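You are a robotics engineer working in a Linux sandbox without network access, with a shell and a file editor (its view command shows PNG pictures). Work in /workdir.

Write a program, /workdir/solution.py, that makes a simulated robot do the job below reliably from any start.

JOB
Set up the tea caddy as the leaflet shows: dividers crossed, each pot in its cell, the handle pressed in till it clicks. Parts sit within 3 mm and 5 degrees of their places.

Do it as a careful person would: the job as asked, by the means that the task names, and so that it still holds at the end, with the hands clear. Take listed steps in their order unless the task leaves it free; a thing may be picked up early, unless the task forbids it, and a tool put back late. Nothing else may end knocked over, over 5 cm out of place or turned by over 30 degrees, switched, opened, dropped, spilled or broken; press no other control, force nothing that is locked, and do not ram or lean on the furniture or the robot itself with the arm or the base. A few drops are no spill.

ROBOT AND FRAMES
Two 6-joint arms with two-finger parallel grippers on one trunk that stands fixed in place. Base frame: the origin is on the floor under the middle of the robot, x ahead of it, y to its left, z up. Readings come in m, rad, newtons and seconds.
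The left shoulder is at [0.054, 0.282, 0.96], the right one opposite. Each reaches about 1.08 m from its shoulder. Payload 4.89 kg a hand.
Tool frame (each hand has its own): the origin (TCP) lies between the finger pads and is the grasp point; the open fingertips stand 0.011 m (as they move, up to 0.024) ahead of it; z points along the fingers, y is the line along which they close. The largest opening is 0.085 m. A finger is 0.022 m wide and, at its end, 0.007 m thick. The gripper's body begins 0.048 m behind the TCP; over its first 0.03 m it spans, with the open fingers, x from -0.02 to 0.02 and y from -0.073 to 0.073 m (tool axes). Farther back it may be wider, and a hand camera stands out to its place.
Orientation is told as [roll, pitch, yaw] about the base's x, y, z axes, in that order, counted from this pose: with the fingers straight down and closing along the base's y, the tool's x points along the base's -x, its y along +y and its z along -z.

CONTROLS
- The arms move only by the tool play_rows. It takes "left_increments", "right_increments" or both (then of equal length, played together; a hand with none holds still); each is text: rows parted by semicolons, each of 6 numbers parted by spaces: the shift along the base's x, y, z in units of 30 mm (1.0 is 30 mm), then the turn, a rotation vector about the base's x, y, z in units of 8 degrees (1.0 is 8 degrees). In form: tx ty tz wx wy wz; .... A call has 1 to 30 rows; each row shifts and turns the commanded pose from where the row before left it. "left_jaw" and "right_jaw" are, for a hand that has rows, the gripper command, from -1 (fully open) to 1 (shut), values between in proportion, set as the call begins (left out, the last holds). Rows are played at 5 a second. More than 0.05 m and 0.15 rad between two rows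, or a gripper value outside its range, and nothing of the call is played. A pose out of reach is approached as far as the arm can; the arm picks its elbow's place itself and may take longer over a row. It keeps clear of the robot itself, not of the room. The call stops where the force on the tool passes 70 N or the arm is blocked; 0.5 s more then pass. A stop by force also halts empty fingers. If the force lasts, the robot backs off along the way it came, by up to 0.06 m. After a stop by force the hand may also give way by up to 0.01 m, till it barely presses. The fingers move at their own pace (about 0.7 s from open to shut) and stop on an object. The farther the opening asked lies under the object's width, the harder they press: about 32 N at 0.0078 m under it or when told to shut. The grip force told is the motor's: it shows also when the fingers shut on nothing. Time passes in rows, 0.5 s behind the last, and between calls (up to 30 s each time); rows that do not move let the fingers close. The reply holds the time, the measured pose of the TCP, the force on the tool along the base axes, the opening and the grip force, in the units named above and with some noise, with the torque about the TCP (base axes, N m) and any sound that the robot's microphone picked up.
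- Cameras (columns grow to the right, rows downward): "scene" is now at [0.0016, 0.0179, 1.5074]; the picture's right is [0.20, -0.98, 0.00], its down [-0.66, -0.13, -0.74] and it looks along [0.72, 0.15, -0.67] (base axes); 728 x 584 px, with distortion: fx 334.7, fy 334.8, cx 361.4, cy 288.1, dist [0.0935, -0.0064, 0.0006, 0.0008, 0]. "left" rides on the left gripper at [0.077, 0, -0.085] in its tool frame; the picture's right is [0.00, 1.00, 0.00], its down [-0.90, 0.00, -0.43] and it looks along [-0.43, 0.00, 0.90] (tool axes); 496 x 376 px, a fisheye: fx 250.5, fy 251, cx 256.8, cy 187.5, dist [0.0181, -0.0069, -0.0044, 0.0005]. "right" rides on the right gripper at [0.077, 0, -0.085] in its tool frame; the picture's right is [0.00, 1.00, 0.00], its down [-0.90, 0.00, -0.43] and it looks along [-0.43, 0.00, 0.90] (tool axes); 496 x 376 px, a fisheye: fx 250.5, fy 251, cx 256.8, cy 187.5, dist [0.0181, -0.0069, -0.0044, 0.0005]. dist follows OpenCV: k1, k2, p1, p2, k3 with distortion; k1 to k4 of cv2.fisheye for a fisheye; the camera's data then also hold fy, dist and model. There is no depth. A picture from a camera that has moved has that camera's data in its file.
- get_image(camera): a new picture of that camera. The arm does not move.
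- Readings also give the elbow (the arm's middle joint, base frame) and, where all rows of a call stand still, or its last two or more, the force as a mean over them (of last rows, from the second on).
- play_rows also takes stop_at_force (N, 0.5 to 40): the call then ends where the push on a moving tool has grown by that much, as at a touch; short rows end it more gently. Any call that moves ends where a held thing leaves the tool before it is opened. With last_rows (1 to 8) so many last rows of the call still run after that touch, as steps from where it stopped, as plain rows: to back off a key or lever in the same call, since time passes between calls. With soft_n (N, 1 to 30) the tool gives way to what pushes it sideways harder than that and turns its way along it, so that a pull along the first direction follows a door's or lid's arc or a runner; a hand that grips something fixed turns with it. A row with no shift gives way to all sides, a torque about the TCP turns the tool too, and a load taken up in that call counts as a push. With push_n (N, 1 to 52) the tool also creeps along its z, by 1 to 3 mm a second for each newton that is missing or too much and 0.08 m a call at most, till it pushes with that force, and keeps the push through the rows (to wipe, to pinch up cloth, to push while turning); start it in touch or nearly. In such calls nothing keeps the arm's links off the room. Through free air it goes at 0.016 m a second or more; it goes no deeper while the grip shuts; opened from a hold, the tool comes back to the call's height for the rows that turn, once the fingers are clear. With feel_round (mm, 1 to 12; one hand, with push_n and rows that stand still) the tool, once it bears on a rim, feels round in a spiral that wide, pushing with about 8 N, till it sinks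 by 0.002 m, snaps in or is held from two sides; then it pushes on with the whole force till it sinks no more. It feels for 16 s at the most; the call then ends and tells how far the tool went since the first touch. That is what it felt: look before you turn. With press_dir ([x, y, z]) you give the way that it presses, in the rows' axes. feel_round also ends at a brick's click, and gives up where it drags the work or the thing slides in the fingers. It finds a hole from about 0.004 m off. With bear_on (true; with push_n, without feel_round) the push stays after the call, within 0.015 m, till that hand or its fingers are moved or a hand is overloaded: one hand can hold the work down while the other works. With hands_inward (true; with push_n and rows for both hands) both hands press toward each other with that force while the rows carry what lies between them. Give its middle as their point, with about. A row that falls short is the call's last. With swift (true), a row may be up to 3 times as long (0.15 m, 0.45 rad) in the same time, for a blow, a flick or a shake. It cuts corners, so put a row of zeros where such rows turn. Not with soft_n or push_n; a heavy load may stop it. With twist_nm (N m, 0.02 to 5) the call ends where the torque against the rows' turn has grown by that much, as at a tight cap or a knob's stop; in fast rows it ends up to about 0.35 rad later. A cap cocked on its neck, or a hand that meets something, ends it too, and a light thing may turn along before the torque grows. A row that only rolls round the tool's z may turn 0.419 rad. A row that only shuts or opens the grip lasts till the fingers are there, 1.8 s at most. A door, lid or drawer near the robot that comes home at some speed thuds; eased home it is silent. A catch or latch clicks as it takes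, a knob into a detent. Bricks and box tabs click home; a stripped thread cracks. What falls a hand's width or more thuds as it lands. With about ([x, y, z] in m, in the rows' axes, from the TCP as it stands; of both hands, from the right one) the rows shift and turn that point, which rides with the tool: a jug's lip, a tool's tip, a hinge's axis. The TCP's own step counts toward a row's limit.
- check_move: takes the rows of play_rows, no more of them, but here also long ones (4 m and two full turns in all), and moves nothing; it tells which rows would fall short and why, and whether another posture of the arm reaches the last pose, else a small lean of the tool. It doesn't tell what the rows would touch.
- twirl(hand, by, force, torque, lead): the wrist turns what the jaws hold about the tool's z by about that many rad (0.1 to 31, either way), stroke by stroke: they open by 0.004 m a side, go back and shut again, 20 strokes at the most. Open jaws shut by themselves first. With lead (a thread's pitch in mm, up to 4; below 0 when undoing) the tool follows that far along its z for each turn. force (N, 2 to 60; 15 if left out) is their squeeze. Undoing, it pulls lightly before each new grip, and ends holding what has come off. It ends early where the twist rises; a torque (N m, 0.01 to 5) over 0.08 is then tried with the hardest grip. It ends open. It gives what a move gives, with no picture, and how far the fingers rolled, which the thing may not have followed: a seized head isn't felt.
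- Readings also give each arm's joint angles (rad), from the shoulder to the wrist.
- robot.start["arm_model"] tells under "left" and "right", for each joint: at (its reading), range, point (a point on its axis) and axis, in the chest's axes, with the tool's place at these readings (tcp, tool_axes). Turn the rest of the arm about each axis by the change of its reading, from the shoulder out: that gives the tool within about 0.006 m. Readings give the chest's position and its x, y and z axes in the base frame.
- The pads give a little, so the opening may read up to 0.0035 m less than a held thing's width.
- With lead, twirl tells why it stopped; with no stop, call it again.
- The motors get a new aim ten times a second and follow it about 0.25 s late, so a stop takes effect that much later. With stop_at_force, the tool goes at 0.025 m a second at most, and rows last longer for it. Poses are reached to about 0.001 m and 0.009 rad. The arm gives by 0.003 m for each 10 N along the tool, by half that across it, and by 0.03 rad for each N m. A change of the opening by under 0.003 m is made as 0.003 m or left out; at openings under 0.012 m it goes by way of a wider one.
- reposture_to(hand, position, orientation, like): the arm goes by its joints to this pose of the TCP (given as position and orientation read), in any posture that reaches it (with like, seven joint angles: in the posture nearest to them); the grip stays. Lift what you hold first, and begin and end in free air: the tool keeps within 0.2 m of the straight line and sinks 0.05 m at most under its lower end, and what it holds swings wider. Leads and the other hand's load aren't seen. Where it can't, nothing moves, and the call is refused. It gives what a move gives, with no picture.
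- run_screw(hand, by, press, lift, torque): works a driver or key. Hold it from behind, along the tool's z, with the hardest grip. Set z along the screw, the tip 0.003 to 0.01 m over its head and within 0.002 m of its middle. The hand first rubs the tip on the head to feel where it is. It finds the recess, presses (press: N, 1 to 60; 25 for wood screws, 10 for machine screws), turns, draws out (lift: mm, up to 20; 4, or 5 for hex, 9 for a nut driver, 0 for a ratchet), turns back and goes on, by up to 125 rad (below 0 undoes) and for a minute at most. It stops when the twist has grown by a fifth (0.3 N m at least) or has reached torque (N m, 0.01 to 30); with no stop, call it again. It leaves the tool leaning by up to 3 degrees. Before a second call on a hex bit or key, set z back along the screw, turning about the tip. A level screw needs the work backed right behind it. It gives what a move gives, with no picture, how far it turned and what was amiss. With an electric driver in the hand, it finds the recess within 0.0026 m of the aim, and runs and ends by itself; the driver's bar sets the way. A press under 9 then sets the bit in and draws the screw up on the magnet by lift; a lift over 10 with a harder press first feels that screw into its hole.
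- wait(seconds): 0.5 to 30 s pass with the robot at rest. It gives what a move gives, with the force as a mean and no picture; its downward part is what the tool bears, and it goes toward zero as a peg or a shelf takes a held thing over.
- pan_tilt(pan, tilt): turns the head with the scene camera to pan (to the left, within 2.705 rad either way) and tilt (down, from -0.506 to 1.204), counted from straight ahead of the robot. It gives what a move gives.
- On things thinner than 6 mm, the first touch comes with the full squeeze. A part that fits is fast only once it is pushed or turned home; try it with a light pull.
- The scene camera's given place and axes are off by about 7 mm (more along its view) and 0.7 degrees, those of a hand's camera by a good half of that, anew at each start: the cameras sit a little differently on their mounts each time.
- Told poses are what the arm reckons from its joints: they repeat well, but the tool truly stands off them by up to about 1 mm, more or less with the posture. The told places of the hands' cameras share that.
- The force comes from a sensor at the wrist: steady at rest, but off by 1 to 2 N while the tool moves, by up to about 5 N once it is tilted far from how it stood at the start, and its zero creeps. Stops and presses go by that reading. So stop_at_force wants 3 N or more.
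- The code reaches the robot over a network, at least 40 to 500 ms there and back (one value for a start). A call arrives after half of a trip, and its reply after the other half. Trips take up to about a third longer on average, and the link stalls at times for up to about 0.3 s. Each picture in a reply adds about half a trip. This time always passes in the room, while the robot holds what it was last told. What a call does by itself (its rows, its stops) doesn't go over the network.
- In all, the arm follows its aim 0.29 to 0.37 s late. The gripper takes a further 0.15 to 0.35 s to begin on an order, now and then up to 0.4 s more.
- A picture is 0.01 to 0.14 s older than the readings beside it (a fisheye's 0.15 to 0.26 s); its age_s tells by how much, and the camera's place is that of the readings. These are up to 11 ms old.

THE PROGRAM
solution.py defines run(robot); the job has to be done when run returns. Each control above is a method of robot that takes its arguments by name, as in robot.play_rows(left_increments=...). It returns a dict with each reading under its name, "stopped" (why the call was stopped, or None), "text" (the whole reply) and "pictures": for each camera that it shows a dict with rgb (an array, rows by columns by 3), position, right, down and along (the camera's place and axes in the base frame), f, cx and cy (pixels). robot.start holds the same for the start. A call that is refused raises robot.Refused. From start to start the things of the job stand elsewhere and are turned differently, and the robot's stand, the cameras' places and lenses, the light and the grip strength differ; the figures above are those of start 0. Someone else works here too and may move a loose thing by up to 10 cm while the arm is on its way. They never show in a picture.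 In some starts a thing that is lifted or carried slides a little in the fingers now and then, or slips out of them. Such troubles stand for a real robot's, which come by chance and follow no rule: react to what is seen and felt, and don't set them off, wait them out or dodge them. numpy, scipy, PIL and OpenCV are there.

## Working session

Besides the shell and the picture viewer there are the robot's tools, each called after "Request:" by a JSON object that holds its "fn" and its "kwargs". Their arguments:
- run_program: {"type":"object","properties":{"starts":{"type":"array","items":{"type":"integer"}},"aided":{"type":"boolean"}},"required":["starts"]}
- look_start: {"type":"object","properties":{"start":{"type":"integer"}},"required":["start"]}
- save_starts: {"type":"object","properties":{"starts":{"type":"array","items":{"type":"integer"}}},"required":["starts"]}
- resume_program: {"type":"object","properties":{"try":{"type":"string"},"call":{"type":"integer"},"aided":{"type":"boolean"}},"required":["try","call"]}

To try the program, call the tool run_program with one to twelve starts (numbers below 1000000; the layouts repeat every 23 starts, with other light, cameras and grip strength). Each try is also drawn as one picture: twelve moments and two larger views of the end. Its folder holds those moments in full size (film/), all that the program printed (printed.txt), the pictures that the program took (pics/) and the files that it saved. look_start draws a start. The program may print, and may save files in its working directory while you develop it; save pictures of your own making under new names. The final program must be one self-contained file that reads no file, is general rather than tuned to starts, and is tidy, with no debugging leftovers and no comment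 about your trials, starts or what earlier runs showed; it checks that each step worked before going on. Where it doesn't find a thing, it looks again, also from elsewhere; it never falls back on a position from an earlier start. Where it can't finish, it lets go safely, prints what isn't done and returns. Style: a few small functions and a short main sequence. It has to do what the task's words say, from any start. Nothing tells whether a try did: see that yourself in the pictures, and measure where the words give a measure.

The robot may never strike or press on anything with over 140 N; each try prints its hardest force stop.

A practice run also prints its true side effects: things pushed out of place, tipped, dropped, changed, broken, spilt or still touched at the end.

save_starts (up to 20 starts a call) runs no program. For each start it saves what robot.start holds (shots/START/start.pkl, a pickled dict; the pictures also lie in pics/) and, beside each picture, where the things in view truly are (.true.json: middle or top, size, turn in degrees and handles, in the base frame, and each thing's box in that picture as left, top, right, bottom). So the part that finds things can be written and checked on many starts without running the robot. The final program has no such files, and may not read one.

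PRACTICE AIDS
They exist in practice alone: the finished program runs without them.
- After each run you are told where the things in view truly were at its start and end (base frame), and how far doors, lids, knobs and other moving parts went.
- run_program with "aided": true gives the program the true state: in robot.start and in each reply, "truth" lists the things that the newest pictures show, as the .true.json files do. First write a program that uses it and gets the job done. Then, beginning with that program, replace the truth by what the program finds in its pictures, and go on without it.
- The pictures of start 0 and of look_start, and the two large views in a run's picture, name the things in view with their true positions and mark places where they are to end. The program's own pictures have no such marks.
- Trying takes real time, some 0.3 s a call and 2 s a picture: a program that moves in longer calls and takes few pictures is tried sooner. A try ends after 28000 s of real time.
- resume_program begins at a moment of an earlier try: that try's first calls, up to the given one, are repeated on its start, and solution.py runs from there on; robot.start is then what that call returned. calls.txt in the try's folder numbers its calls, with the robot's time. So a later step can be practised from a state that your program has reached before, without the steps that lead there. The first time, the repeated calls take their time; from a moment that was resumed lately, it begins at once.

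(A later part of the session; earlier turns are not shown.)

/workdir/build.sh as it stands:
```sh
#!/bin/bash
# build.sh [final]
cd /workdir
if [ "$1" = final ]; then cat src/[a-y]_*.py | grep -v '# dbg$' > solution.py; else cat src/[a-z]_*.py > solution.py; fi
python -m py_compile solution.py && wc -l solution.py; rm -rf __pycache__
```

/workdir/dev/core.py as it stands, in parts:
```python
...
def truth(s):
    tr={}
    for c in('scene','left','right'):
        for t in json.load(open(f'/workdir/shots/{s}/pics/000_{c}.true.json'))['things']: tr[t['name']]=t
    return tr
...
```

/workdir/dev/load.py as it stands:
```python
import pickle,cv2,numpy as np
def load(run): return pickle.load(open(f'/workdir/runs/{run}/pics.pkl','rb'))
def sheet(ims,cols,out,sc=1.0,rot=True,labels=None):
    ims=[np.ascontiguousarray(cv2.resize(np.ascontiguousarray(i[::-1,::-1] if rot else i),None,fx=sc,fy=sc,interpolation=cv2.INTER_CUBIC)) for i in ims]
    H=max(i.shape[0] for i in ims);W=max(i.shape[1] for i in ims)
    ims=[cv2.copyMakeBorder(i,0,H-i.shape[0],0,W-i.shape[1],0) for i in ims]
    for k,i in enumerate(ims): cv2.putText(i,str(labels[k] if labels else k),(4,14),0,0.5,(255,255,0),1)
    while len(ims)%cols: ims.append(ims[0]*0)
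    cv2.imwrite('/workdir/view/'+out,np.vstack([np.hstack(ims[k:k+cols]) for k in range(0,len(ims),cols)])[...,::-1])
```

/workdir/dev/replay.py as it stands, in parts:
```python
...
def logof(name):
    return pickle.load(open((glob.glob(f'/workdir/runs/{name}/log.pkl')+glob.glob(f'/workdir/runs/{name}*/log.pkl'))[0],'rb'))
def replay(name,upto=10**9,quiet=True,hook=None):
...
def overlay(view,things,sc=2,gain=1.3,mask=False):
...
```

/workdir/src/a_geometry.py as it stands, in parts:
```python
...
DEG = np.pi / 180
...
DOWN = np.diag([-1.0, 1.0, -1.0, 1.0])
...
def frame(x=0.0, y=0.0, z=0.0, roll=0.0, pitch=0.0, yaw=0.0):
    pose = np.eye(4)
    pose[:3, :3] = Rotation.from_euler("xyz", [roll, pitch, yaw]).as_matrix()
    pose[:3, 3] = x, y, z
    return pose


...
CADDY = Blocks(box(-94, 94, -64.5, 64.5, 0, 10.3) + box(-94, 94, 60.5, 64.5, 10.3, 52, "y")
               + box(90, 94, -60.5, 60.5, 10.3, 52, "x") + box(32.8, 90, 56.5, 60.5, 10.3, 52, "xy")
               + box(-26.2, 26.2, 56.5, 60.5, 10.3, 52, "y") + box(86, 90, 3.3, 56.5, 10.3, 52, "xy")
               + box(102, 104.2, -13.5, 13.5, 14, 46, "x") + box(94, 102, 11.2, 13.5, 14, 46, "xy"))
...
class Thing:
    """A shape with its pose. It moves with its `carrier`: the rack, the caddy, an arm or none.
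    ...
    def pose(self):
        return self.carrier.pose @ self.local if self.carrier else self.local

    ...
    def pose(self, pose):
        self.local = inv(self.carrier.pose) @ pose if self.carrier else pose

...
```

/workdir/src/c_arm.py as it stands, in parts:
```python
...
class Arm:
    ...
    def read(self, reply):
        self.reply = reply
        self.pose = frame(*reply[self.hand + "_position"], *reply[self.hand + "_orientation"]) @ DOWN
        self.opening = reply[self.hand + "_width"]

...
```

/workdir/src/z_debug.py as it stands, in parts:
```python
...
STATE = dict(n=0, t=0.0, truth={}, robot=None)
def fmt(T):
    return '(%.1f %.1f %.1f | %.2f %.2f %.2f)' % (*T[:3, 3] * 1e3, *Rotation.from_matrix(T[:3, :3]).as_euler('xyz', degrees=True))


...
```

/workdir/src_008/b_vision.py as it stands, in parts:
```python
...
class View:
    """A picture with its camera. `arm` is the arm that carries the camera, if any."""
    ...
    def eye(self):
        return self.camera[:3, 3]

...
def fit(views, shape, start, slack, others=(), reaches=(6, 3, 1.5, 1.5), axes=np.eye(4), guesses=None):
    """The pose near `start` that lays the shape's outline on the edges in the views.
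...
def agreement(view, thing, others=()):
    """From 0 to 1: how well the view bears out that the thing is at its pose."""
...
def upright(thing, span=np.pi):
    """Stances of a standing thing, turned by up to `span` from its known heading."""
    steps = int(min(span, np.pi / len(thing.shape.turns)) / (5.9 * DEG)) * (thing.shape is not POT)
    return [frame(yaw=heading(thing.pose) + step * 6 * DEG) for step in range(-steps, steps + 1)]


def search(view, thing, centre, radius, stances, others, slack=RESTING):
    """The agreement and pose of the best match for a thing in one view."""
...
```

View /workdir/view/a.png

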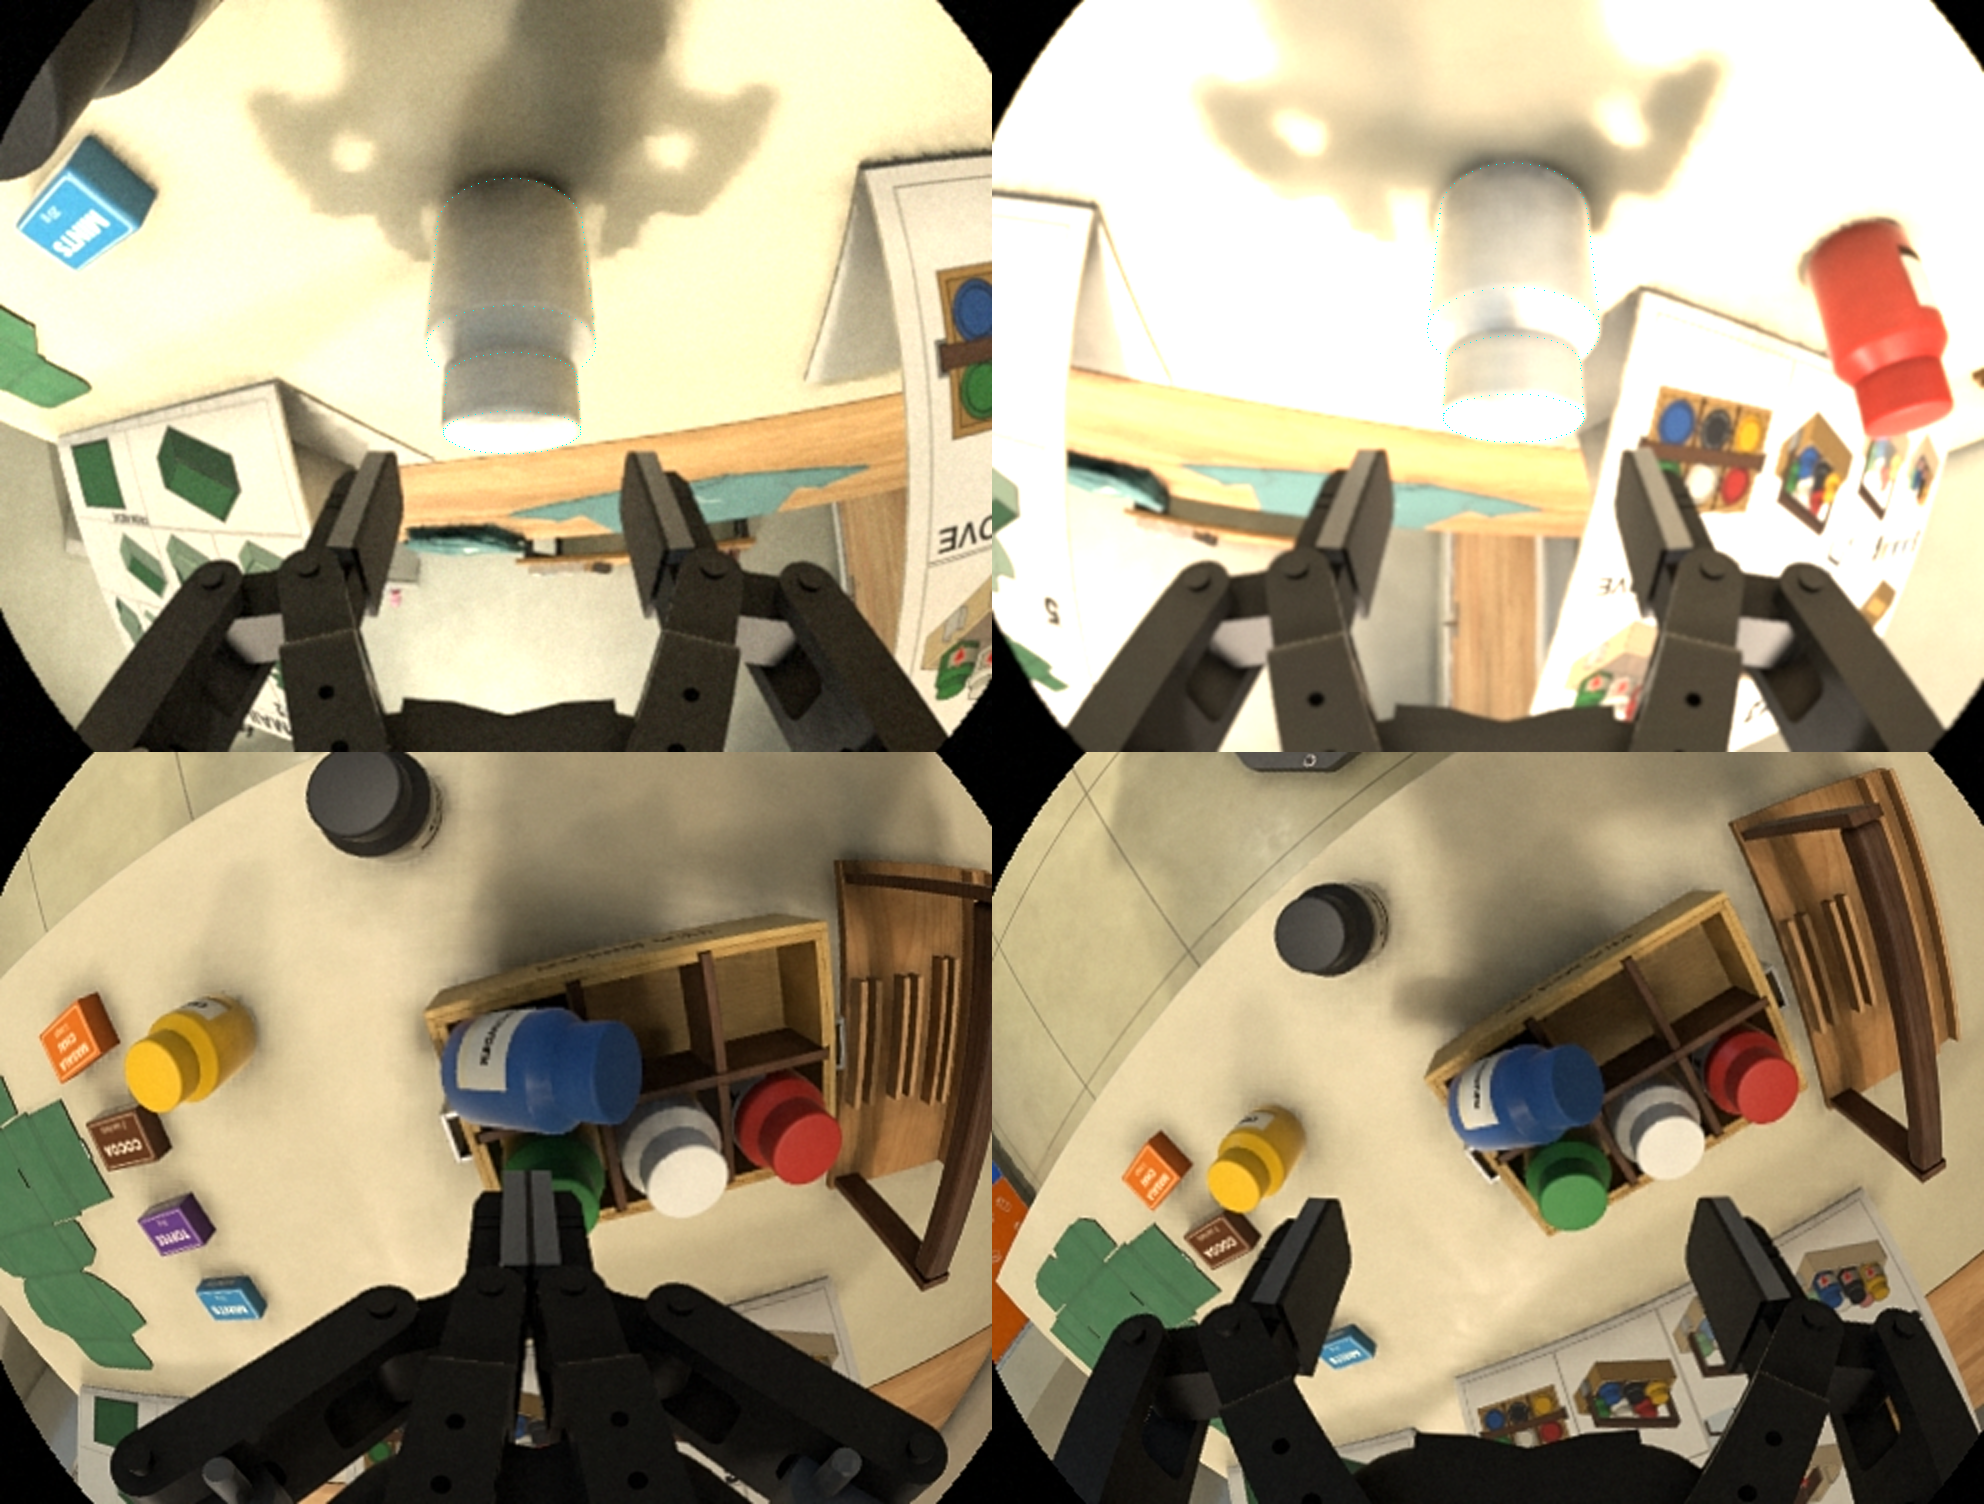

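```bash
cd /workdir; cat > solution.py <<'E'
import numpy as np
def run(robot):
    def show(tag,r,name='milk powder pot'):
        t=r.get('truth') or []
        t=t if isinstance(t,list) else t['things']
        t=[x for x in t if x['name']==name]
        p=np.array(r['left_position'])
        print(tag,r['time_s'],np.round(p*1e3),'w',r['left_width'],'g',r['left_grasp_force'],'F',r['left_ft_force'],(np.round((np.array(t[0]['centre'])-p)*1e3,0),t[0]['tilt']) if t else None,r['stopped'],r.get('heard'))
        return r['left_width']>0.01
    show('s',robot.start)
    seq=[(0,0,.5)]*6+[(.5,0,0)]*5+[(-.5,0,0)]*5+[(0,0,.5)]*3+[(0,0,-.5)]*3
    for d in seq:
        if not show('m',robot.play_rows(left_increments='%f %f %f 0 0 0'%d)): break
    for i in range(3): show('w',robot.wait(seconds=0.5))
E
```

```text
(no output)
```

Request:
{"fn": "resume_program", "kwargs": {"try": "009_start13", "call": 112, "aided": true}}

```text
start 13: the program ran to its end; ended at 233 s after 11 calls; force stops 0; side effects: none; picture: runs/010_start13/film.png
truly, at the start (base frame, m): tea caddy middle [0.523, 0.58, 0.766], turned -45.0 degrees; short divider middle [0.413, 0.72, 0.769], turned 41.0 degrees; short divider middle [0.436, 0.693, 0.769], turned 41.0 degrees; long divider middle [0.39, 0.746, 0.769], turned 41.0 degrees; tea pot middle [0.381, 0.525, 0.777], turned 79.0 degrees; sugar pot middle [0.765, 0.522, 0.777], turned 146.0 degrees; cardamom pot middle [0.713, 0.422, 0.777], turned 82.0 degrees; ginger pot middle [0.626, 0.36, 0.777], turned -37.0 degrees; coffee pot middle [0.473, 0.406, 0.777], turned -133.0 degrees; milk powder pot middle [0.627, 0.462, 0.777], turned -36.0 degrees; caddy handle middle [0.364, 0.776, 0.804], turned 41.0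 degrees; chai carton middle [0.679, 0.247, 0.751], turned -41.0 degrees; green mailer left front ear middle [0.796, 0.128, 0.741], turned to -0.0 degrees (shut 90.0, open 0.0); divider rack middle [0.397, 0.738, 0.75], turned -49.0 degrees; cocoa carton middle [0.731, 0.305, 0.75], turned -50.0 degrees; green mailer left inner wall middle [0.8, 0.236, 0.741], turned to -0.0 degrees (shut 90.0, open 0.0)
truly, at the end (base frame, m): tea caddy middle [0.523, 0.58, 0.766], turned -45.0 degrees; short divider middle [0.544, 0.559, 0.771], turned 45.0 degrees; short divider middle [0.502, 0.601, 0.771], turned 45.0 degrees; long divider middle [0.523, 0.58, 0.771], turned -45.0 degrees; tea pot middle [0.502, 0.644, 0.787], turned 38.0 degrees; sugar pot middle [0.544, 0.601, 0.787], turned 124.0 degrees; cardamom pot middle [0.586, 0.559, 0.787], turned 96.0 degrees; ginger pot middle [0.626, 0.36, 0.777], turned -37.0 degrees; coffee pot middle [0.473, 0.406, 0.777], turned -133.0 degrees; milk powder pot middle [0.702, 0.519, 0.765], turned -31.0 degrees; caddy handle middle [0.437, 0.693, 0.804], turned 41.0 degrees; toffee carton middle [0.789, 0.358, 0.75], turned -42.0 degrees; cocoa carton middle [0.731, 0.305, 0.75], turned -50.0 degrees; mint tin middle [0.841, 0.416, 0.749], turned -48.0 degrees; chai carton middle [0.679, 0.247, 0.751], turned -41.0 degrees; green mailer left inner wall middle [0.8, 0.236, 0.741], turned to -0.0 degrees (shut 90.0, open 0.0)
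truly, parts that move: green mailer left front ear turns from 90 (shut) to 0 (open) degrees: -0 at the start, -0 to -0 on the way, -0 at the end; green mailer left inner wall turns from 90 (shut) to 0 (open) degrees: -0 at the start, -0 to -0 on the way, -0 at the end
s 223.2 [629. 463. 820.] w 0.0376 g 32.9 F [0.4, 0.0, 0.5] (array([ -2.,  -1., -43.]), 0) None None
m 224.1 [629. 463. 835.] w 0.0376 g 32.4 F [0.2, 0.1, -1.9] (array([ -2.,  -1., -43.]), 0) None None
m 224.9 [628. 463. 850.] w 0.0376 g 32.9 F [0.4, 0.7, -1.4] (array([ -1.,  -1., -43.]), 0) None None
m 225.8 [628. 463. 865.] w 0.0376 g 32.4 F [0.3, 0.2, -1.5] (array([ -1.,  -1., -43.]), 0) None None
m 226.6 [629. 463. 880.] w 0.0376 g 33.0 F [-0.3, 0.0, -0.9] (array([ -2.,  -1., -43.]), 0) None None
m 227.4 [629. 463. 895.] w 0.0376 g 33.0 F [0.0, 0.0, -1.3] (array([ -2.,  -1., -44.]), 0) None None
m 228.3 [628. 463. 910.] w 0.0376 g 32.7 F [0.3, 0.2, -1.5] (array([ -1.,  -1., -44.]), 0) None None
m 229.1 [643. 463. 910.] w 0.0376 g 32.9 F [0.0, 0.3, -0.8] (array([ -1.,  -1., -43.]), 0) None None
m 230.2 [658. 463. 910.] w 0.0 g 24.4 F [-0.1, 0.1, 0.0] (array([  48.,   64., -137.]), 94) stopped in row 1 (left hand): the held thing left the tool; the commanded pose is now the measured one None
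w 231.3 [658. 463. 910.] w 0.0 g 24.0 F [-0.2, 0.3, 0.2] (array([  43.,   56., -145.]), 90) None None
w 232.3 [658. 463. 910.] w 0.0 g 24.4 F [-0.4, 0.4, -0.1] (array([  43.,   56., -145.]), 90) None None
w 233.4 [658. 463. 910.] w 0.0 g 24.3 F [-0.3, 0.3, -0.2] (array([  43.,   56., -145.]), 90) None None
```

```bash
cd /workdir; ./build.sh; cd dev; cat > data.py <<'E'
"""Offline pictures of a run with the truth beside them."""
from replay import *
def note(*a): pass
class FakeArm:
    def __init__(s,hand,start):
        s.hand=hand; s.correction=np.eye(4); s.calibrated=True
        s.mount=inv(s.T(start))@View(start['pictures'][hand]).told
    def T(s,r): return frame(*r[s.hand+'_position'],*r[s.hand+'_orientation'])@DOWN
def pictures(name,hand='left'):
    log=logof(name); r=dict(log['start']); arm=FakeArm(hand,r); out=[]; known={}
    def upd(rep):
        t=rep.get('truth') or []; t=t if isinstance(t,list) else t['things']
        sh=[x for x in t if x['name']=='short divider']
        for x in t:
            if x['name']!='short divider': known[x['name']]=x
        known['shorts']=sh
    upd(r)
    for i,(n,k,rep) in enumerate(log['calls'],1):
        r.update(rep); upd(rep)
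        if n=='get_image' and k['camera']==hand:
            arm.opening=r[hand+'_width']; v=View(rep['pictures'][hand],arm); v.n=i; v.truth=dict(known); v.pose=arm.T(r); v.force=r[hand+'_grasp_force']; out.append(v)
    return arm,out
def P(t,z=None): return frame(*t['centre'][:2],t['foot_top_z'][0] if z is None else z,yaw=t['yaw']*DEG)
E
cat > q3.py <<'E'
from data import *
for name,n in (('008_start3',None),('009_start0',9),('009_start1',13),('009_start9',29),('009_start13',11)):
    txt=open(f'/workdir/runs/{name}/printed.txt').read()
    n=int([l for l in txt.split('\n') if 'calibrated left' in l][-1].split()[0][1:]) if n is None else n
    arm,vs=pictures(name); cal=[v for v in vs if v.n<=n][-4:]
    T=P(cal[-1].truth['tea caddy']); print(name,[v.n for v in vs if v.n<=n],fmt(T))
    for zs in (0.002,1e-5):
        arm.correction=np.eye(4); c=Thing('c',CADDY,'oak'); c.pose=T
        g=[]
        for v in cal:
            s,p=search(v,c,np.r_[T[:2,3],.74],0.02,upright(c,6*DEG),[]); g.append(fit([v],CADDY,p,(0.01,)*3+(0.02,)*3))
        c.pose=fit(cal,CADDY,T,(0.02,0.02,zs,zs,zs,0.1),[],(20,3,1.5,1.5),guesses=g)
        print('  ',fmt(arm.correction),fmt(c.pose),np.round([agreement(v,c) for v in cal],2))
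        for v in cal: print('        ',v.n,fmt(v.pose@DOWN),fmt(inv(c.pose)@fit([v],CADDY,c.pose,(0.01,)*3+(0.02,)*3)))
E
python q3.py; grep -E "^\[[0-9]{1,2} " ../runs/009_start9/printed.txt | head -75 | grep -v " go " | cut -c1-150
```

```text
1195 solution.py
008_start3 [3, 5, 7, 9] (821.0 96.0 740.0 | 0.00 0.00 -87.00)
   (-3.5 4.3 -3.5 | -0.13 -0.11 -0.11) (821.0 95.5 740.4 | 0.04 -0.19 -86.42) [0.69 0.76 0.83 0.82]
         3 (813.0 161.6 867.5 | -0.17 -0.17 -86.29) (-0.3 -0.1 0.6 | -0.03 0.14 -0.03)
         5 (752.7 100.6 854.9 | -4.41 -9.11 3.90) (-0.3 0.2 0.0 | -0.03 -0.07 -0.05)
         7 (822.4 38.8 864.5 | -0.17 0.00 93.51) (-0.1 0.1 -0.5 | 0.12 0.05 0.01)
         9 (810.5 122.9 863.9 | -21.08 -13.46 35.52) (0.0 0.0 -0.1 | 0.05 0.03 0.04)
   (-3.5 4.2 -3.1 | -0.09 -0.07 0.06) (821.0 95.6 740.0 | 0.00 -0.00 -86.54) [0.68 0.77 0.82 0.82]
         3 (813.0 161.6 867.5 | -0.17 -0.17 -86.29) (-0.2 -0.1 0.6 | 0.12 -0.01 -0.06)
         5 (752.7 100.6 854.9 | -4.41 -9.11 3.90) (-0.2 0.2 -0.0 | -0.01 -0.13 -0.06)
         7 (822.4 38.8 864.5 | -0.17 0.00 93.51) (0.1 0.0 -0.5 | 0.05 -0.18 -0.02)
         9 (810.5 122.9 863.9 | -21.08 -13.46 35.52) (0.0 0.0 -0.1 | 0.04 -0.04 0.04)
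009_start0 [3, 5, 7, 9] (783.0 134.0 740.0 | 0.00 0.00 -5.00)
   (3.2 1.7 0.3 | 0.12 0.13 0.10) (782.1 134.2 736.7 | -0.01 0.09 -5.73) [0.74 0.75 0.74 0.83]
         3 (779.0 193.0 868.9 | 0.00 0.17 -94.88) (0.1 -0.0 -0.1 | -0.02 -0.04 0.05)
         5 (707.6 145.6 855.0 | -2.86 -9.51 -4.30) (-0.2 -0.0 0.1 | 0.02 0.04 0.01)
         7 (774.7 71.8 865.7 | 0.00 0.11 85.20) (-0.0 0.2 -0.1 | 0.01 0.01 0.00)
         9 (779.3 157.8 868.4 | -18.79 -16.90 28.19) (0.0 0.0 -0.0 | 0.06 -0.00 -0.02)
   (2.1 3.1 -2.2 | 0.02 0.29 -0.27) (781.9 134.2 740.0 | -0.00 0.00 -5.33) [0.72 0.75 0.65 0.8 ]
         3 (779.0 193.0 868.9 | 0.00 0.17 -94.88) (0.1 -0.5 -0.3 | -0.13 0.06 0.05)
         5 (707.6 145.6 855.0 | -2.86 -9.51 -4.30) (0.1 -0.0 -0.1 | -0.05 0.06 0.00)
         7 (774.7 71.8 865.7 | 0.00 0.11 85.20) (0.3 0.8 -0.3 | 0.11 0.09 -0.00)
         9 (779.3 157.8 868.4 | -18.79 -16.90 28.19) (-0.2 -0.1 -0.4 | -0.08 0.04 -0.03)
009_start1 [3, 5, 7, 9, 11, 13] (829.0 141.0 740.0 | 0.00 0.00 9.00)
   (2.1 -2.6 1.0 | 0.40 -0.21 0.24) (829.0 141.7 736.8 | -0.03 0.16 8.50) [0.81 0.83 0.77 0.79]
         7 (831.5 190.1 870.6 | -0.06 0.00 -81.30) (0.2 0.2 0.2 | 0.03 -0.04 0.05)
         9 (757.7 134.3 859.3 | -4.98 -8.59 9.11) (0.2 -0.1 -0.3 | 0.01 0.01 -0.01)
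         11 (841.1 82.6 870.6 | 0.00 -0.23 99.01) (-0.1 0.2 0.1 | -0.01 -0.21 -0.10)
         13 (819.3 175.8 869.1 | -21.89 -12.78 41.88) (-0.0 -0.0 -0.1 | 0.05 -0.05 -0.01)
   (0.9 -1.7 -1.4 | 0.25 -0.02 -0.17) (828.8 141.7 740.0 | -0.00 0.00 8.95) [0.8  0.82 0.73 0.75]
         7 (831.5 190.1 870.6 | -0.06 0.00 -81.30) (0.1 -0.2 -0.0 | -0.15 0.13 0.06)
         9 (757.7 134.3 859.3 | -4.98 -8.59 9.11) (0.2 -0.1 -0.5 | -0.10 0.05 -0.00)
         11 (841.1 82.6 870.6 | 0.00 -0.23 99.01) (0.3 0.6 -0.1 | 0.11 -0.06 -0.09)
         13 (819.3 175.8 869.1 | -21.89 -12.78 41.88) (-0.2 -0.2 -0.4 | -0.10 0.06 0.00)
009_start9 [3, 5, 7, 9, 11, 13, 15, 17, 19, 21, 23, 25, 27, 29] (859.0 160.0 740.0 | 0.00 0.00 -90.00)
   (1.7 0.5 -10.6 | -0.61 0.11 0.05) (859.3 159.7 740.9 | 0.08 -0.09 -89.62) [0.67 0.79 0.81 0.81]
         23 (860.0 216.3 858.5 | 0.00 0.00 -89.50) (-0.0 -0.0 0.1 | -0.05 -0.02 0.01)
         25 (784.2 160.4 848.9 | -3.21 -9.28 0.92) (-0.0 0.2 -0.2 | -0.00 -0.06 -0.13)
         27 (856.7 97.6 861.6 | 0.11 0.00 90.47) (-0.3 0.0 -0.4 | 0.02 0.11 -0.01)
         29 (852.6 185.5 860.6 | -19.19 -15.99 33.29) (0.0 -0.0 0.0 | 0.07 0.08 0.08)
   (2.0 0.2 -10.0 | -0.57 0.07 0.23) (859.3 159.8 740.0 | 0.00 -0.00 -89.78) [0.67 0.78 0.81 0.8 ]
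         23 (860.0 216.3 858.5 | 0.00 0.00 -89.50) (-0.1 0.0 0.1 | 0.08 -0.08 -0.00)
         25 (784.2 160.4 848.9 | -3.21 -9.28 0.92) (0.1 0.2 -0.1 | 0.04 -0.08 -0.13)
         27 (856.7 97.6 861.6 | 0.11 0.00 90.47) (-0.0 -0.0 -0.4 | 0.06 -0.03 -0.02)
         29 (852.6 185.5 860.6 | -19.19 -15.99 33.29) (-0.0 0.1 0.1 | 0.12 0.07 0.08)
009_start13 [3, 5, 7, 9, 11] (523.0 580.0 740.0 | 0.00 0.00 -45.00)
   (-2.4 2.3 2.1 | -0.70 -0.22 0.28) (523.9 580.1 738.8 | 0.01 0.06 -45.05) [0.72 0.79 0.84 0.84]
         5 (475.2 623.5 866.5 | 0.11 0.06 -44.98) (-0.1 0.1 0.1 | 0.07 0.05 0.03)
         7 (468.0 539.4 858.8 | -4.41 -9.11 45.78) (0.1 0.1 -0.1 | -0.02 0.03 -0.02)
         9 (560.7 536.6 866.3 | -0.17 -0.23 134.82) (-0.0 -0.0 0.1 | -0.01 -0.02 -0.03)
         11 (493.1 596.8 868.0 | -21.20 -13.69 77.69) (0.0 0.0 -0.0 | 0.02 0.07 0.06)
   (-3.0 2.9 1.2 | -0.72 -0.12 0.07) (523.9 580.0 740.0 | 0.00 0.00 -44.83) [0.72 0.79 0.83 0.83]
         5 (475.2 623.5 866.5 | 0.11 0.06 -44.98) (-0.0 0.1 -0.0 | 0.08 0.09 0.05)
         7 (468.0 539.4 858.8 | -4.41 -9.11 45.78) (0.1 0.1 -0.2 | -0.01 0.05 -0.01)
         9 (560.7 536.6 866.3 | -0.17 -0.23 134.82) (-0.2 0.0 0.0 | 0.01 0.05 -0.02)
         11 (493.1 596.8 868.0 | -21.20 -13.69 77.69) (0.1 -0.1 -0.1 | 0.01 0.04 0.05)
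[0 0.0s cpu4]   match caddy r0.50 0.64 (864.9 158.6 739.4 | -0.00 0.09 90.53) d [ 864.9  158.6 9739.4]
[0 0.0s cpu7]   match rack r0.50 0.67 (906.3 352.6 737.8 | 0.66 -0.12 -1.39) d [ 906.3  352.6 9737.8]
[0 0.0s cpu8]   match cardamom pot r0.50 0.76 (685.7 -123.4 739.9 | 0.02 -0.04 3.77) d [ 685.7 -123.4 9739.9]
[0 0.0s cpu9]   match sugar pot r0.50 0.72 (1059.2 -96.4 740.0 | 0.01 -0.04 8.37) d [1059.2  -96.4 9740. ]
[0 0.0s cpu10]   match tea pot r0.50 0.75 (1008.4 37.8 739.9 | 0.01 -0.02 10.10) d [1008.4   37.8 9739.9]
[0 0.0s cpu11]   match milk powder pot r0.50 0.78 (773.8 -46.2 739.9 | 0.03 -0.05 -5.18) d [ 773.8  -46.2 9739.9]
[0 0.0s cpu12]   match coffee pot r0.50 0.70 (857.5 -33.3 740.0 | -0.01 -0.00 -1.72) d [ 857.5  -33.3 9740. ]
[0 0.0s cpu13]   match ginger pot r0.50 0.81 (701.2 96.0 740.0 | 0.02 -0.01 -7.67) d [ 701.2   96.  9740. ]
[3 18.6s cpu13] view 3 left
[3 18.6s cpu13]   match caddy r0.02 0.42 (855.8 158.9 736.6 | -0.16 -0.12 90.75) d [-9.1  0.3 -2.8]
[3 18.6s cpu14]   match caddy r0.13 0.42 (855.8 158.9 736.6 | -0.16 -0.12 90.75) d [-9.1  0.3 -2.8]
[5 24.6s cpu14] view 4 left
[5 24.6s cpu15]   match caddy r0.02 0.45 (858.9 155.5 734.8 | 1.02 -0.17 91.16) d [-6.  -3.1 -4.6]
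[5 24.6s cpu15]   match caddy r0.13 0.45 (858.9 155.5 734.8 | 1.02 -0.17 91.16) d [-6.  -3.1 -4.6]
[7 30.5s cpu15] view 5 left
[7 30.5s cpu16]   match caddy r0.02 0.53 (860.9 161.6 734.3 | -0.18 -0.35 90.14) d [-4.   3.  -5.1]
[9 35.5s cpu16] view 6 left
[9 35.5s cpu16]   match caddy r0.02 0.53 (861.9 159.3 735.5 | -0.81 -0.09 90.59) d [ 1.1 -2.3  1.1]
[11 39.8s cpu16] view 7 left
[11 39.8s cpu18]   match caddy r0.30 0.79 (860.1 157.1 730.2 | 0.08 -0.12 90.45) d [-1.9 -2.2 -5.3]
[13 44.8s cpu18] view 8 left
[13 44.8s cpu18]   match caddy r0.02 0.65 (857.3 157.6 729.7 | 0.12 -0.54 90.41) d [-2.8  0.5 -0.4]
[15 50.0s cpu18] view 9 left
[15 50.0s cpu19]   match caddy r0.02 0.52 (858.2 157.1 732.2 | -1.54 -0.32 90.65) d [ 0.9 -0.5  2.5]
[15 50.0s cpu19]   match caddy r0.13 0.52 (858.2 157.1 732.2 | -1.54 -0.32 90.65) d [ 0.9 -0.5  2.5]
[17 55.8s cpu19] view 10 left
[17 55.8s cpu20]   match caddy r0.02 0.49 (860.5 159.6 729.1 | -0.42 -0.82 89.66) d [ 3.2  2.  -0.6]
[17 55.8s cpu21]   match caddy r0.13 0.49 (860.5 159.6 729.1 | -0.42 -0.82 89.66) d [ 3.2  2.  -0.6]
[19 61.4s cpu21] view 11 left
[19 61.4s cpu21]   match caddy r0.02 0.46 (865.5 157.5 737.1 | -0.60 -0.07 90.50) d [ 8.2 -0.1  7.4]
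[19 61.4s cpu22]   match caddy r0.13 0.46 (865.5 157.5 737.1 | -0.60 -0.07 90.50) d [ 8.2 -0.1  7.4]
[21 66.6s cpu22] view 12 left
[21 66.6s cpu23]   match caddy r0.30 0.79 (859.9 157.3 729.7 | 0.31 -0.27 90.51) d [ 2.6 -0.3 -0. ]
[23 71.6s cpu23] view 13 left
[23 71.6s cpu24]   match caddy r0.02 0.65 (857.2 157.8 729.7 | 0.14 -0.47 90.39) d [-2.6  0.5 -0. ]
[25 76.8s cpu24] view 14 left
[25 76.8s cpu24]   match caddy r0.02 0.52 (858.3 157.3 731.8 | -1.48 -0.33 90.71) d [ 1.1 -0.6  2.1]
[27 81.9s cpu24] view 15 left
[27 81.9s cpu25]   match caddy r0.02 0.52 (861.1 159.2 730.1 | -1.05 -0.32 89.99) d [ 2.7  1.9 -1.7]
[29 86.8s cpu25] view 16 left
[29 86.8s cpu25]   match caddy r0.02 0.40 (862.8 159.8 736.8 | 0.40 -0.28 89.38) d [1.7 0.6 6.7]
[29 86.8s cpu26]   match caddy r0.13 0.40 (862.8 159.8 736.8 | 0.40 -0.28 89.38) d [1.7 0.6 6.7]
[29 86.8s cpu26] calibrated left (1.1 0.5 -10.4 | -0.56 0.20 -0.16) caddy (859.3 159.7 740.5 | -0.03 0.09 90.60) [0.65 0.79 0.84]
[29 86.8s cpu27]   match rack r0.02 0.51 (909.9 353.6 739.3 | 0.64 0.07 -1.16) d [3.6 1.  1.5]
[29 86.8s cpu27]   match cardamom pot r0.02 0.00 (685.7 -123.4 739.9 | 0.02 -0.04 3.77) d [0. 0. 0.]
[29 86.8s cpu27]   match sugar pot r0.02 0.00 (1059.2 -96.4 740.0 | 0.01 -0.04 8.37) d [0. 0. 0.]
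[29 86.8s cpu27]   match tea pot r0.02 0.72 (1003.2 38.9 740.4 | 0.07 0.13 7.94) d [-5.2  1.   0.5]
[29 86.8s cpu28]   match milk powder pot r0.02 0.74 (769.0 -44.6 741.3 | 0.10 0.11 -5.13) d [-4.7  1.6  1.4]
[29 86.8s cpu28]   match coffee pot r0.02 0.73 (854.5 -32.8 739.9 | -0.12 0.02 -2.06) d [-3.   0.6 -0. ]
[29 86.8s cpu28]   match ginger pot r0.02 0.76 (697.3 96.3 740.5 | 0.01 0.04 -7.64) d [-3.9  0.2  0.5]
[29 86.8s cpu28] lettering 3.141592653589793 0.145 heading 90.6
[29 86.8s cpu28] PLAN first short divider left cost 0.27 grip (0.0 0.0 42.2 | 0.00 0.00 0.00) to caddy (-29.5 0.0 10.0 | 0.00 0.00 90.00)
[31 93.6s cpu28] view 17 left
[31 93.6s cpu29]   match caddy r0.02 0.76 (860.7 159.0 740.2 | 0.14 -0.00 -89.31) d [ 1.4 -0.7 -0.3]
[31 93.6s cpu29]   match rack r0.02 0.74 (915.0 355.5 740.6 | -0.03 0.01 -1.57) d [8.7 2.9 2.8]
[31 93.6s cpu29]   refine first short divider 0.84 (913.5 296.9 748.6 | 0.70 0.01 -1.46) local (0.1 -58.6 8.0 | 0.74 -0.01 0.11)
```

```bash
cd /workdir; grep -E "^\[(5[2-9]|6[0-9]|7[0-6]) " runs/009_start0/printed.txt | cut -c1-175 | grep -v "view "; cd dev; cat > q2.py <<'E'
from replay import *
ims=[]
def hook(kind,*a):
    if kind=='refine' and STATE['n'] in (55,60,62,68):
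        sc=STATE['scene']; ims.append(overlay(a[0],sc.things,gain=1.8))
sc=replay('009_start0',hook=hook)
cv2.imwrite('/workdir/view/a.png',np.vstack([np.hstack(ims[:2]),np.hstack(ims[2:4])])[...,::-1])
E
python q2.py
```

```text
[52 122.3s cpu26]   go l (860.1 294.2 890.5 | 0.11 -0.40 -13.98) err [0.  0.1 0. ] [ 0. -0.  0.] F [0.0, -0.2, -0.3] T [0.04, 0.0, 0.01] w 31.7 0.2   
[53 122.3s cpu26]   match rack r0.02 0.62 (875.5 354.2 736.5 | 0.03 0.06 -14.30) d [-0.1  0.1  0.5]
[53 122.3s cpu26]   refine handle 0.86 (862.1 294.1 743.0 | -0.21 -1.33 -14.22) local (1.9 -61.5 6.5 | -0.24 -1.38 0.08)
[53 122.3s cpu26] PLAN long divider left cost 0.55 grip (0.0 3.8 42.0 | -6.00 0.00 0.00) to caddy (0.0 0.0 10.0 | 0.00 0.00 0.00)
[54 125.0s cpu26]   go l (879.2 368.5 849.1 | -5.97 0.06 -14.30) err [ 0.1 -0.2 -0.2] [2. 2. 4.] F [0.4, -0.6, 0.1] T [0.09, 0.06, 0.02] w 17.6 0.2 {'left_jaw': 0.576470588235
[55 125.0s cpu27]   match rack r0.02 0.70 (875.8 355.0 737.8 | 0.27 0.29 -14.66) d [0.3 0.7 1.3]
[55 125.0s cpu27]   refine long divider 0.69 (877.8 365.7 745.5 | 0.07 0.35 -14.70) local (-0.8 10.9 7.7 | -0.19 0.07 -0.04)
[56 127.3s cpu27]   go l (878.8 369.3 830.2 | -6.00 0.00 -14.70) err [ 0.3  0.1 -0.1] [-2.  3. -2.] F [0.4, -0.7, -0.1] T [0.1, 0.06, 0.02] w 17.6 0.0   
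[57 130.5s cpu27]   go l (878.8 369.3 787.5 | -6.00 0.00 -14.70) err [0.3 0.3 0. ] [-2.  3. -2.] F [0.3, -0.3, -0.1] T [0.05, 0.07, 0.02] w 17.6 0.1 {'stop_at_force': 5}  
[58 132.7s cpu27]   go l (878.8 369.3 787.5 | -6.00 0.00 -14.70) err [0.3 0.2 0.1] [-3.  3. -1.] F [0.1, -0.9, 0.0] T [0.04, 0.06, 0.04] w 4.9 29.4 {'left_jaw': 1.0}  
[58 132.7s cpu27] gripped long divider w 4.9
[59 136.7s cpu27]     TRUTH SLID long divider [-1.3  0.8 18.6] -> [-0.9 -0.1 18.4] tilt 0
[59 136.7s cpu27]   go l (780.7 134.6 865.0 | 0.00 0.00 -5.68) err [-0.5 -0.4 -0.6] [ 0.  2. -4.] F [0.2, -0.3, -0.4] T [0.06, 0.02, 0.02] w 4.9 28.7   
[60 136.7s cpu27]   match caddy r0.02 0.59 (781.7 134.7 736.8 | -0.15 0.12 -5.71) d [1.3 0.1 0.7]
[60 136.7s cpu27]   refine long divider 0.75 (780.5 135.2 821.7 | -0.10 0.16 -6.21) local (-0.3 -1.1 42.7 | 0.10 -0.04 0.31)
[61 139.0s cpu27]   go l (781.3 133.6 847.5 | 0.10 -0.04 -5.40) err [0.1 0.3 0.6] [-1.  4.  2.] F [-0.1, -0.2, -0.3] T [0.04, -0.03, 0.02] w 4.9 29.5   
[62 139.0s cpu28]   match caddy r0.02 0.57 (781.6 134.2 737.0 | -0.16 0.08 -5.71) d [-0.1 -0.4  0.2]
[62 139.0s cpu28]   refine long divider 0.71 (780.0 134.5 805.1 | -0.04 0.13 -5.64) local (1.3 -0.5 43.0 | 0.04 0.04 0.37)
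[63 141.4s cpu28]   go l (782.9 133.6 837.0 | 0.04 0.04 -5.34) err [-0.1  0.1 -0.6] [-0.  4.  3.] F [-0.2, 0.0, -0.3] T [-0.01, -0.04, 0.01] w 4.9 29.3   
[64 142.9s cpu28]   go l (782.9 133.6 786.0 | 0.04 0.04 -5.34) err [-0.1 -0.2 43.2] [-0.  4.  3.] F [-0.1, 0.0, -0.3] T [0.0, -0.01, 0.0] w 4.9 28.8 {'stop_at_force': 5} stopp
[64 142.9s cpu28] lowered to 39.2 mm over its seat
[65 145.3s cpu28]   go l (782.9 133.6 865.7 | 0.04 0.04 -5.34) err [ 0.3 -0.   0.3] [ 1. -4. -7.] F [-0.1, -0.5, -0.3] T [0.06, -0.03, 0.0] w 4.9 29.1   
[66 145.3s cpu29]   match caddy r0.02 0.63 (781.9 134.5 736.9 | -0.18 0.12 -5.73) d [ 0.3  0.3 -0.2]
[66 145.3s cpu29]   refine long divider 0.71 (782.7 134.6 822.7 | 0.03 -0.10 -6.06) local (0.7 -0.9 43.3 | 0.08 -0.07 0.33)
[67 147.8s cpu29]   go l (782.5 133.5 848.1 | 0.08 -0.07 -5.40) err [ 0.1 -0.  -0.1] [ 0. -1. -4.] F [-0.1, -0.2, 0.2] T [0.05, -0.01, 0.02] w 4.9 29.2   
[68 147.8s cpu29]   match caddy r0.02 0.56 (781.9 134.5 736.7 | -0.18 0.10 -5.53) d [-0.  -0.  -0.2]
[68 147.8s cpu29]   refine long divider 0.71 (780.7 134.5 804.5 | 0.04 0.03 -5.78) local (2.0 -0.8 43.5 | 0.07 -0.14 0.16)
[69 150.2s cpu29]   go l (783.8 133.5 837.2 | 0.07 -0.14 -5.36) err [-0.2  0.2 -0.2] [ 3. -7. -6.] F [-0.1, -0.1, -0.2] T [0.01, -0.02, 0.01] w 4.9 29.2   
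[70 151.7s cpu29]   go l (783.8 133.5 786.2 | 0.07 -0.14 -5.36) err [-0.5  0.2 42.5] [ 3. -7. -6.] F [0.0, -0.2, -0.2] T [-0.03, 0.01, 0.05] w 4.9 29.5 {'stop_at_force': 5} st
[70 151.7s cpu29] lowered to 38.5 mm over its seat
[71 154.1s cpu29]   go l (783.8 133.5 866.2 | 0.07 -0.14 -5.36) err [0.1 0.1 0.3] [-1.  5.  3.] F [0.2, 0.1, -0.6] T [-0.01, 0.02, 0.01] w 4.9 29.3   
[72 154.1s cpu30]   match caddy r0.02 0.61 (781.9 134.4 737.0 | -0.18 0.10 -5.75) d [ 0.  -0.1  0.3]
[72 154.1s cpu30]   refine long divider 0.71 (781.9 134.6 822.3 | -0.08 0.10 -5.59) local (2.0 -0.9 44.2 | 0.08 0.02 0.38)
[73 156.6s cpu30]   go l (783.9 133.3 849.2 | 0.08 0.02 -5.37) err [ 0.3 -0.6 -0.7] [-1.  2.  3.] F [0.2, -0.3, -0.2] T [0.04, 0.01, 0.01] w 4.9 29.4   
[74 156.6s cpu30]   match caddy r0.02 0.57 (785.0 134.4 736.7 | -0.10 0.16 -5.70) d [ 3.1 -0.1 -0.3]
[74 156.6s cpu30]   refine long divider 0.74 (781.3 133.9 804.3 | -0.09 0.16 -5.64) local (2.9 -1.0 44.2 | 0.09 -0.05 0.43)
[75 158.9s cpu30]   go l (787.8 133.1 837.9 | 0.09 -0.05 -5.27) err [-0.  -0.1  0.7] [-1.  5.  3.] F [0.2, 0.0, -0.5] T [-0.01, 0.03, 0.01] w 4.9 28.7   
[76 160.8s cpu30]     TRUTH SLID long divider [-0.9 -0.1 18.4] -> [-1.3  0.1 17.9] tilt 5
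[76 160.8s cpu30]   go l (787.8 133.1 786.9 | 0.09 -0.05 -5.27) err [-0.1 -0.  40. ] [-4. -1.  3.] F [-0.2, 0.1, -0.5] T [-0.03, -0.01, -0.01] w 4.9 29.0 {'stop_at_force': 5} 
[76 160.8s cpu30] lowered to 36.0 mm over its seat
```

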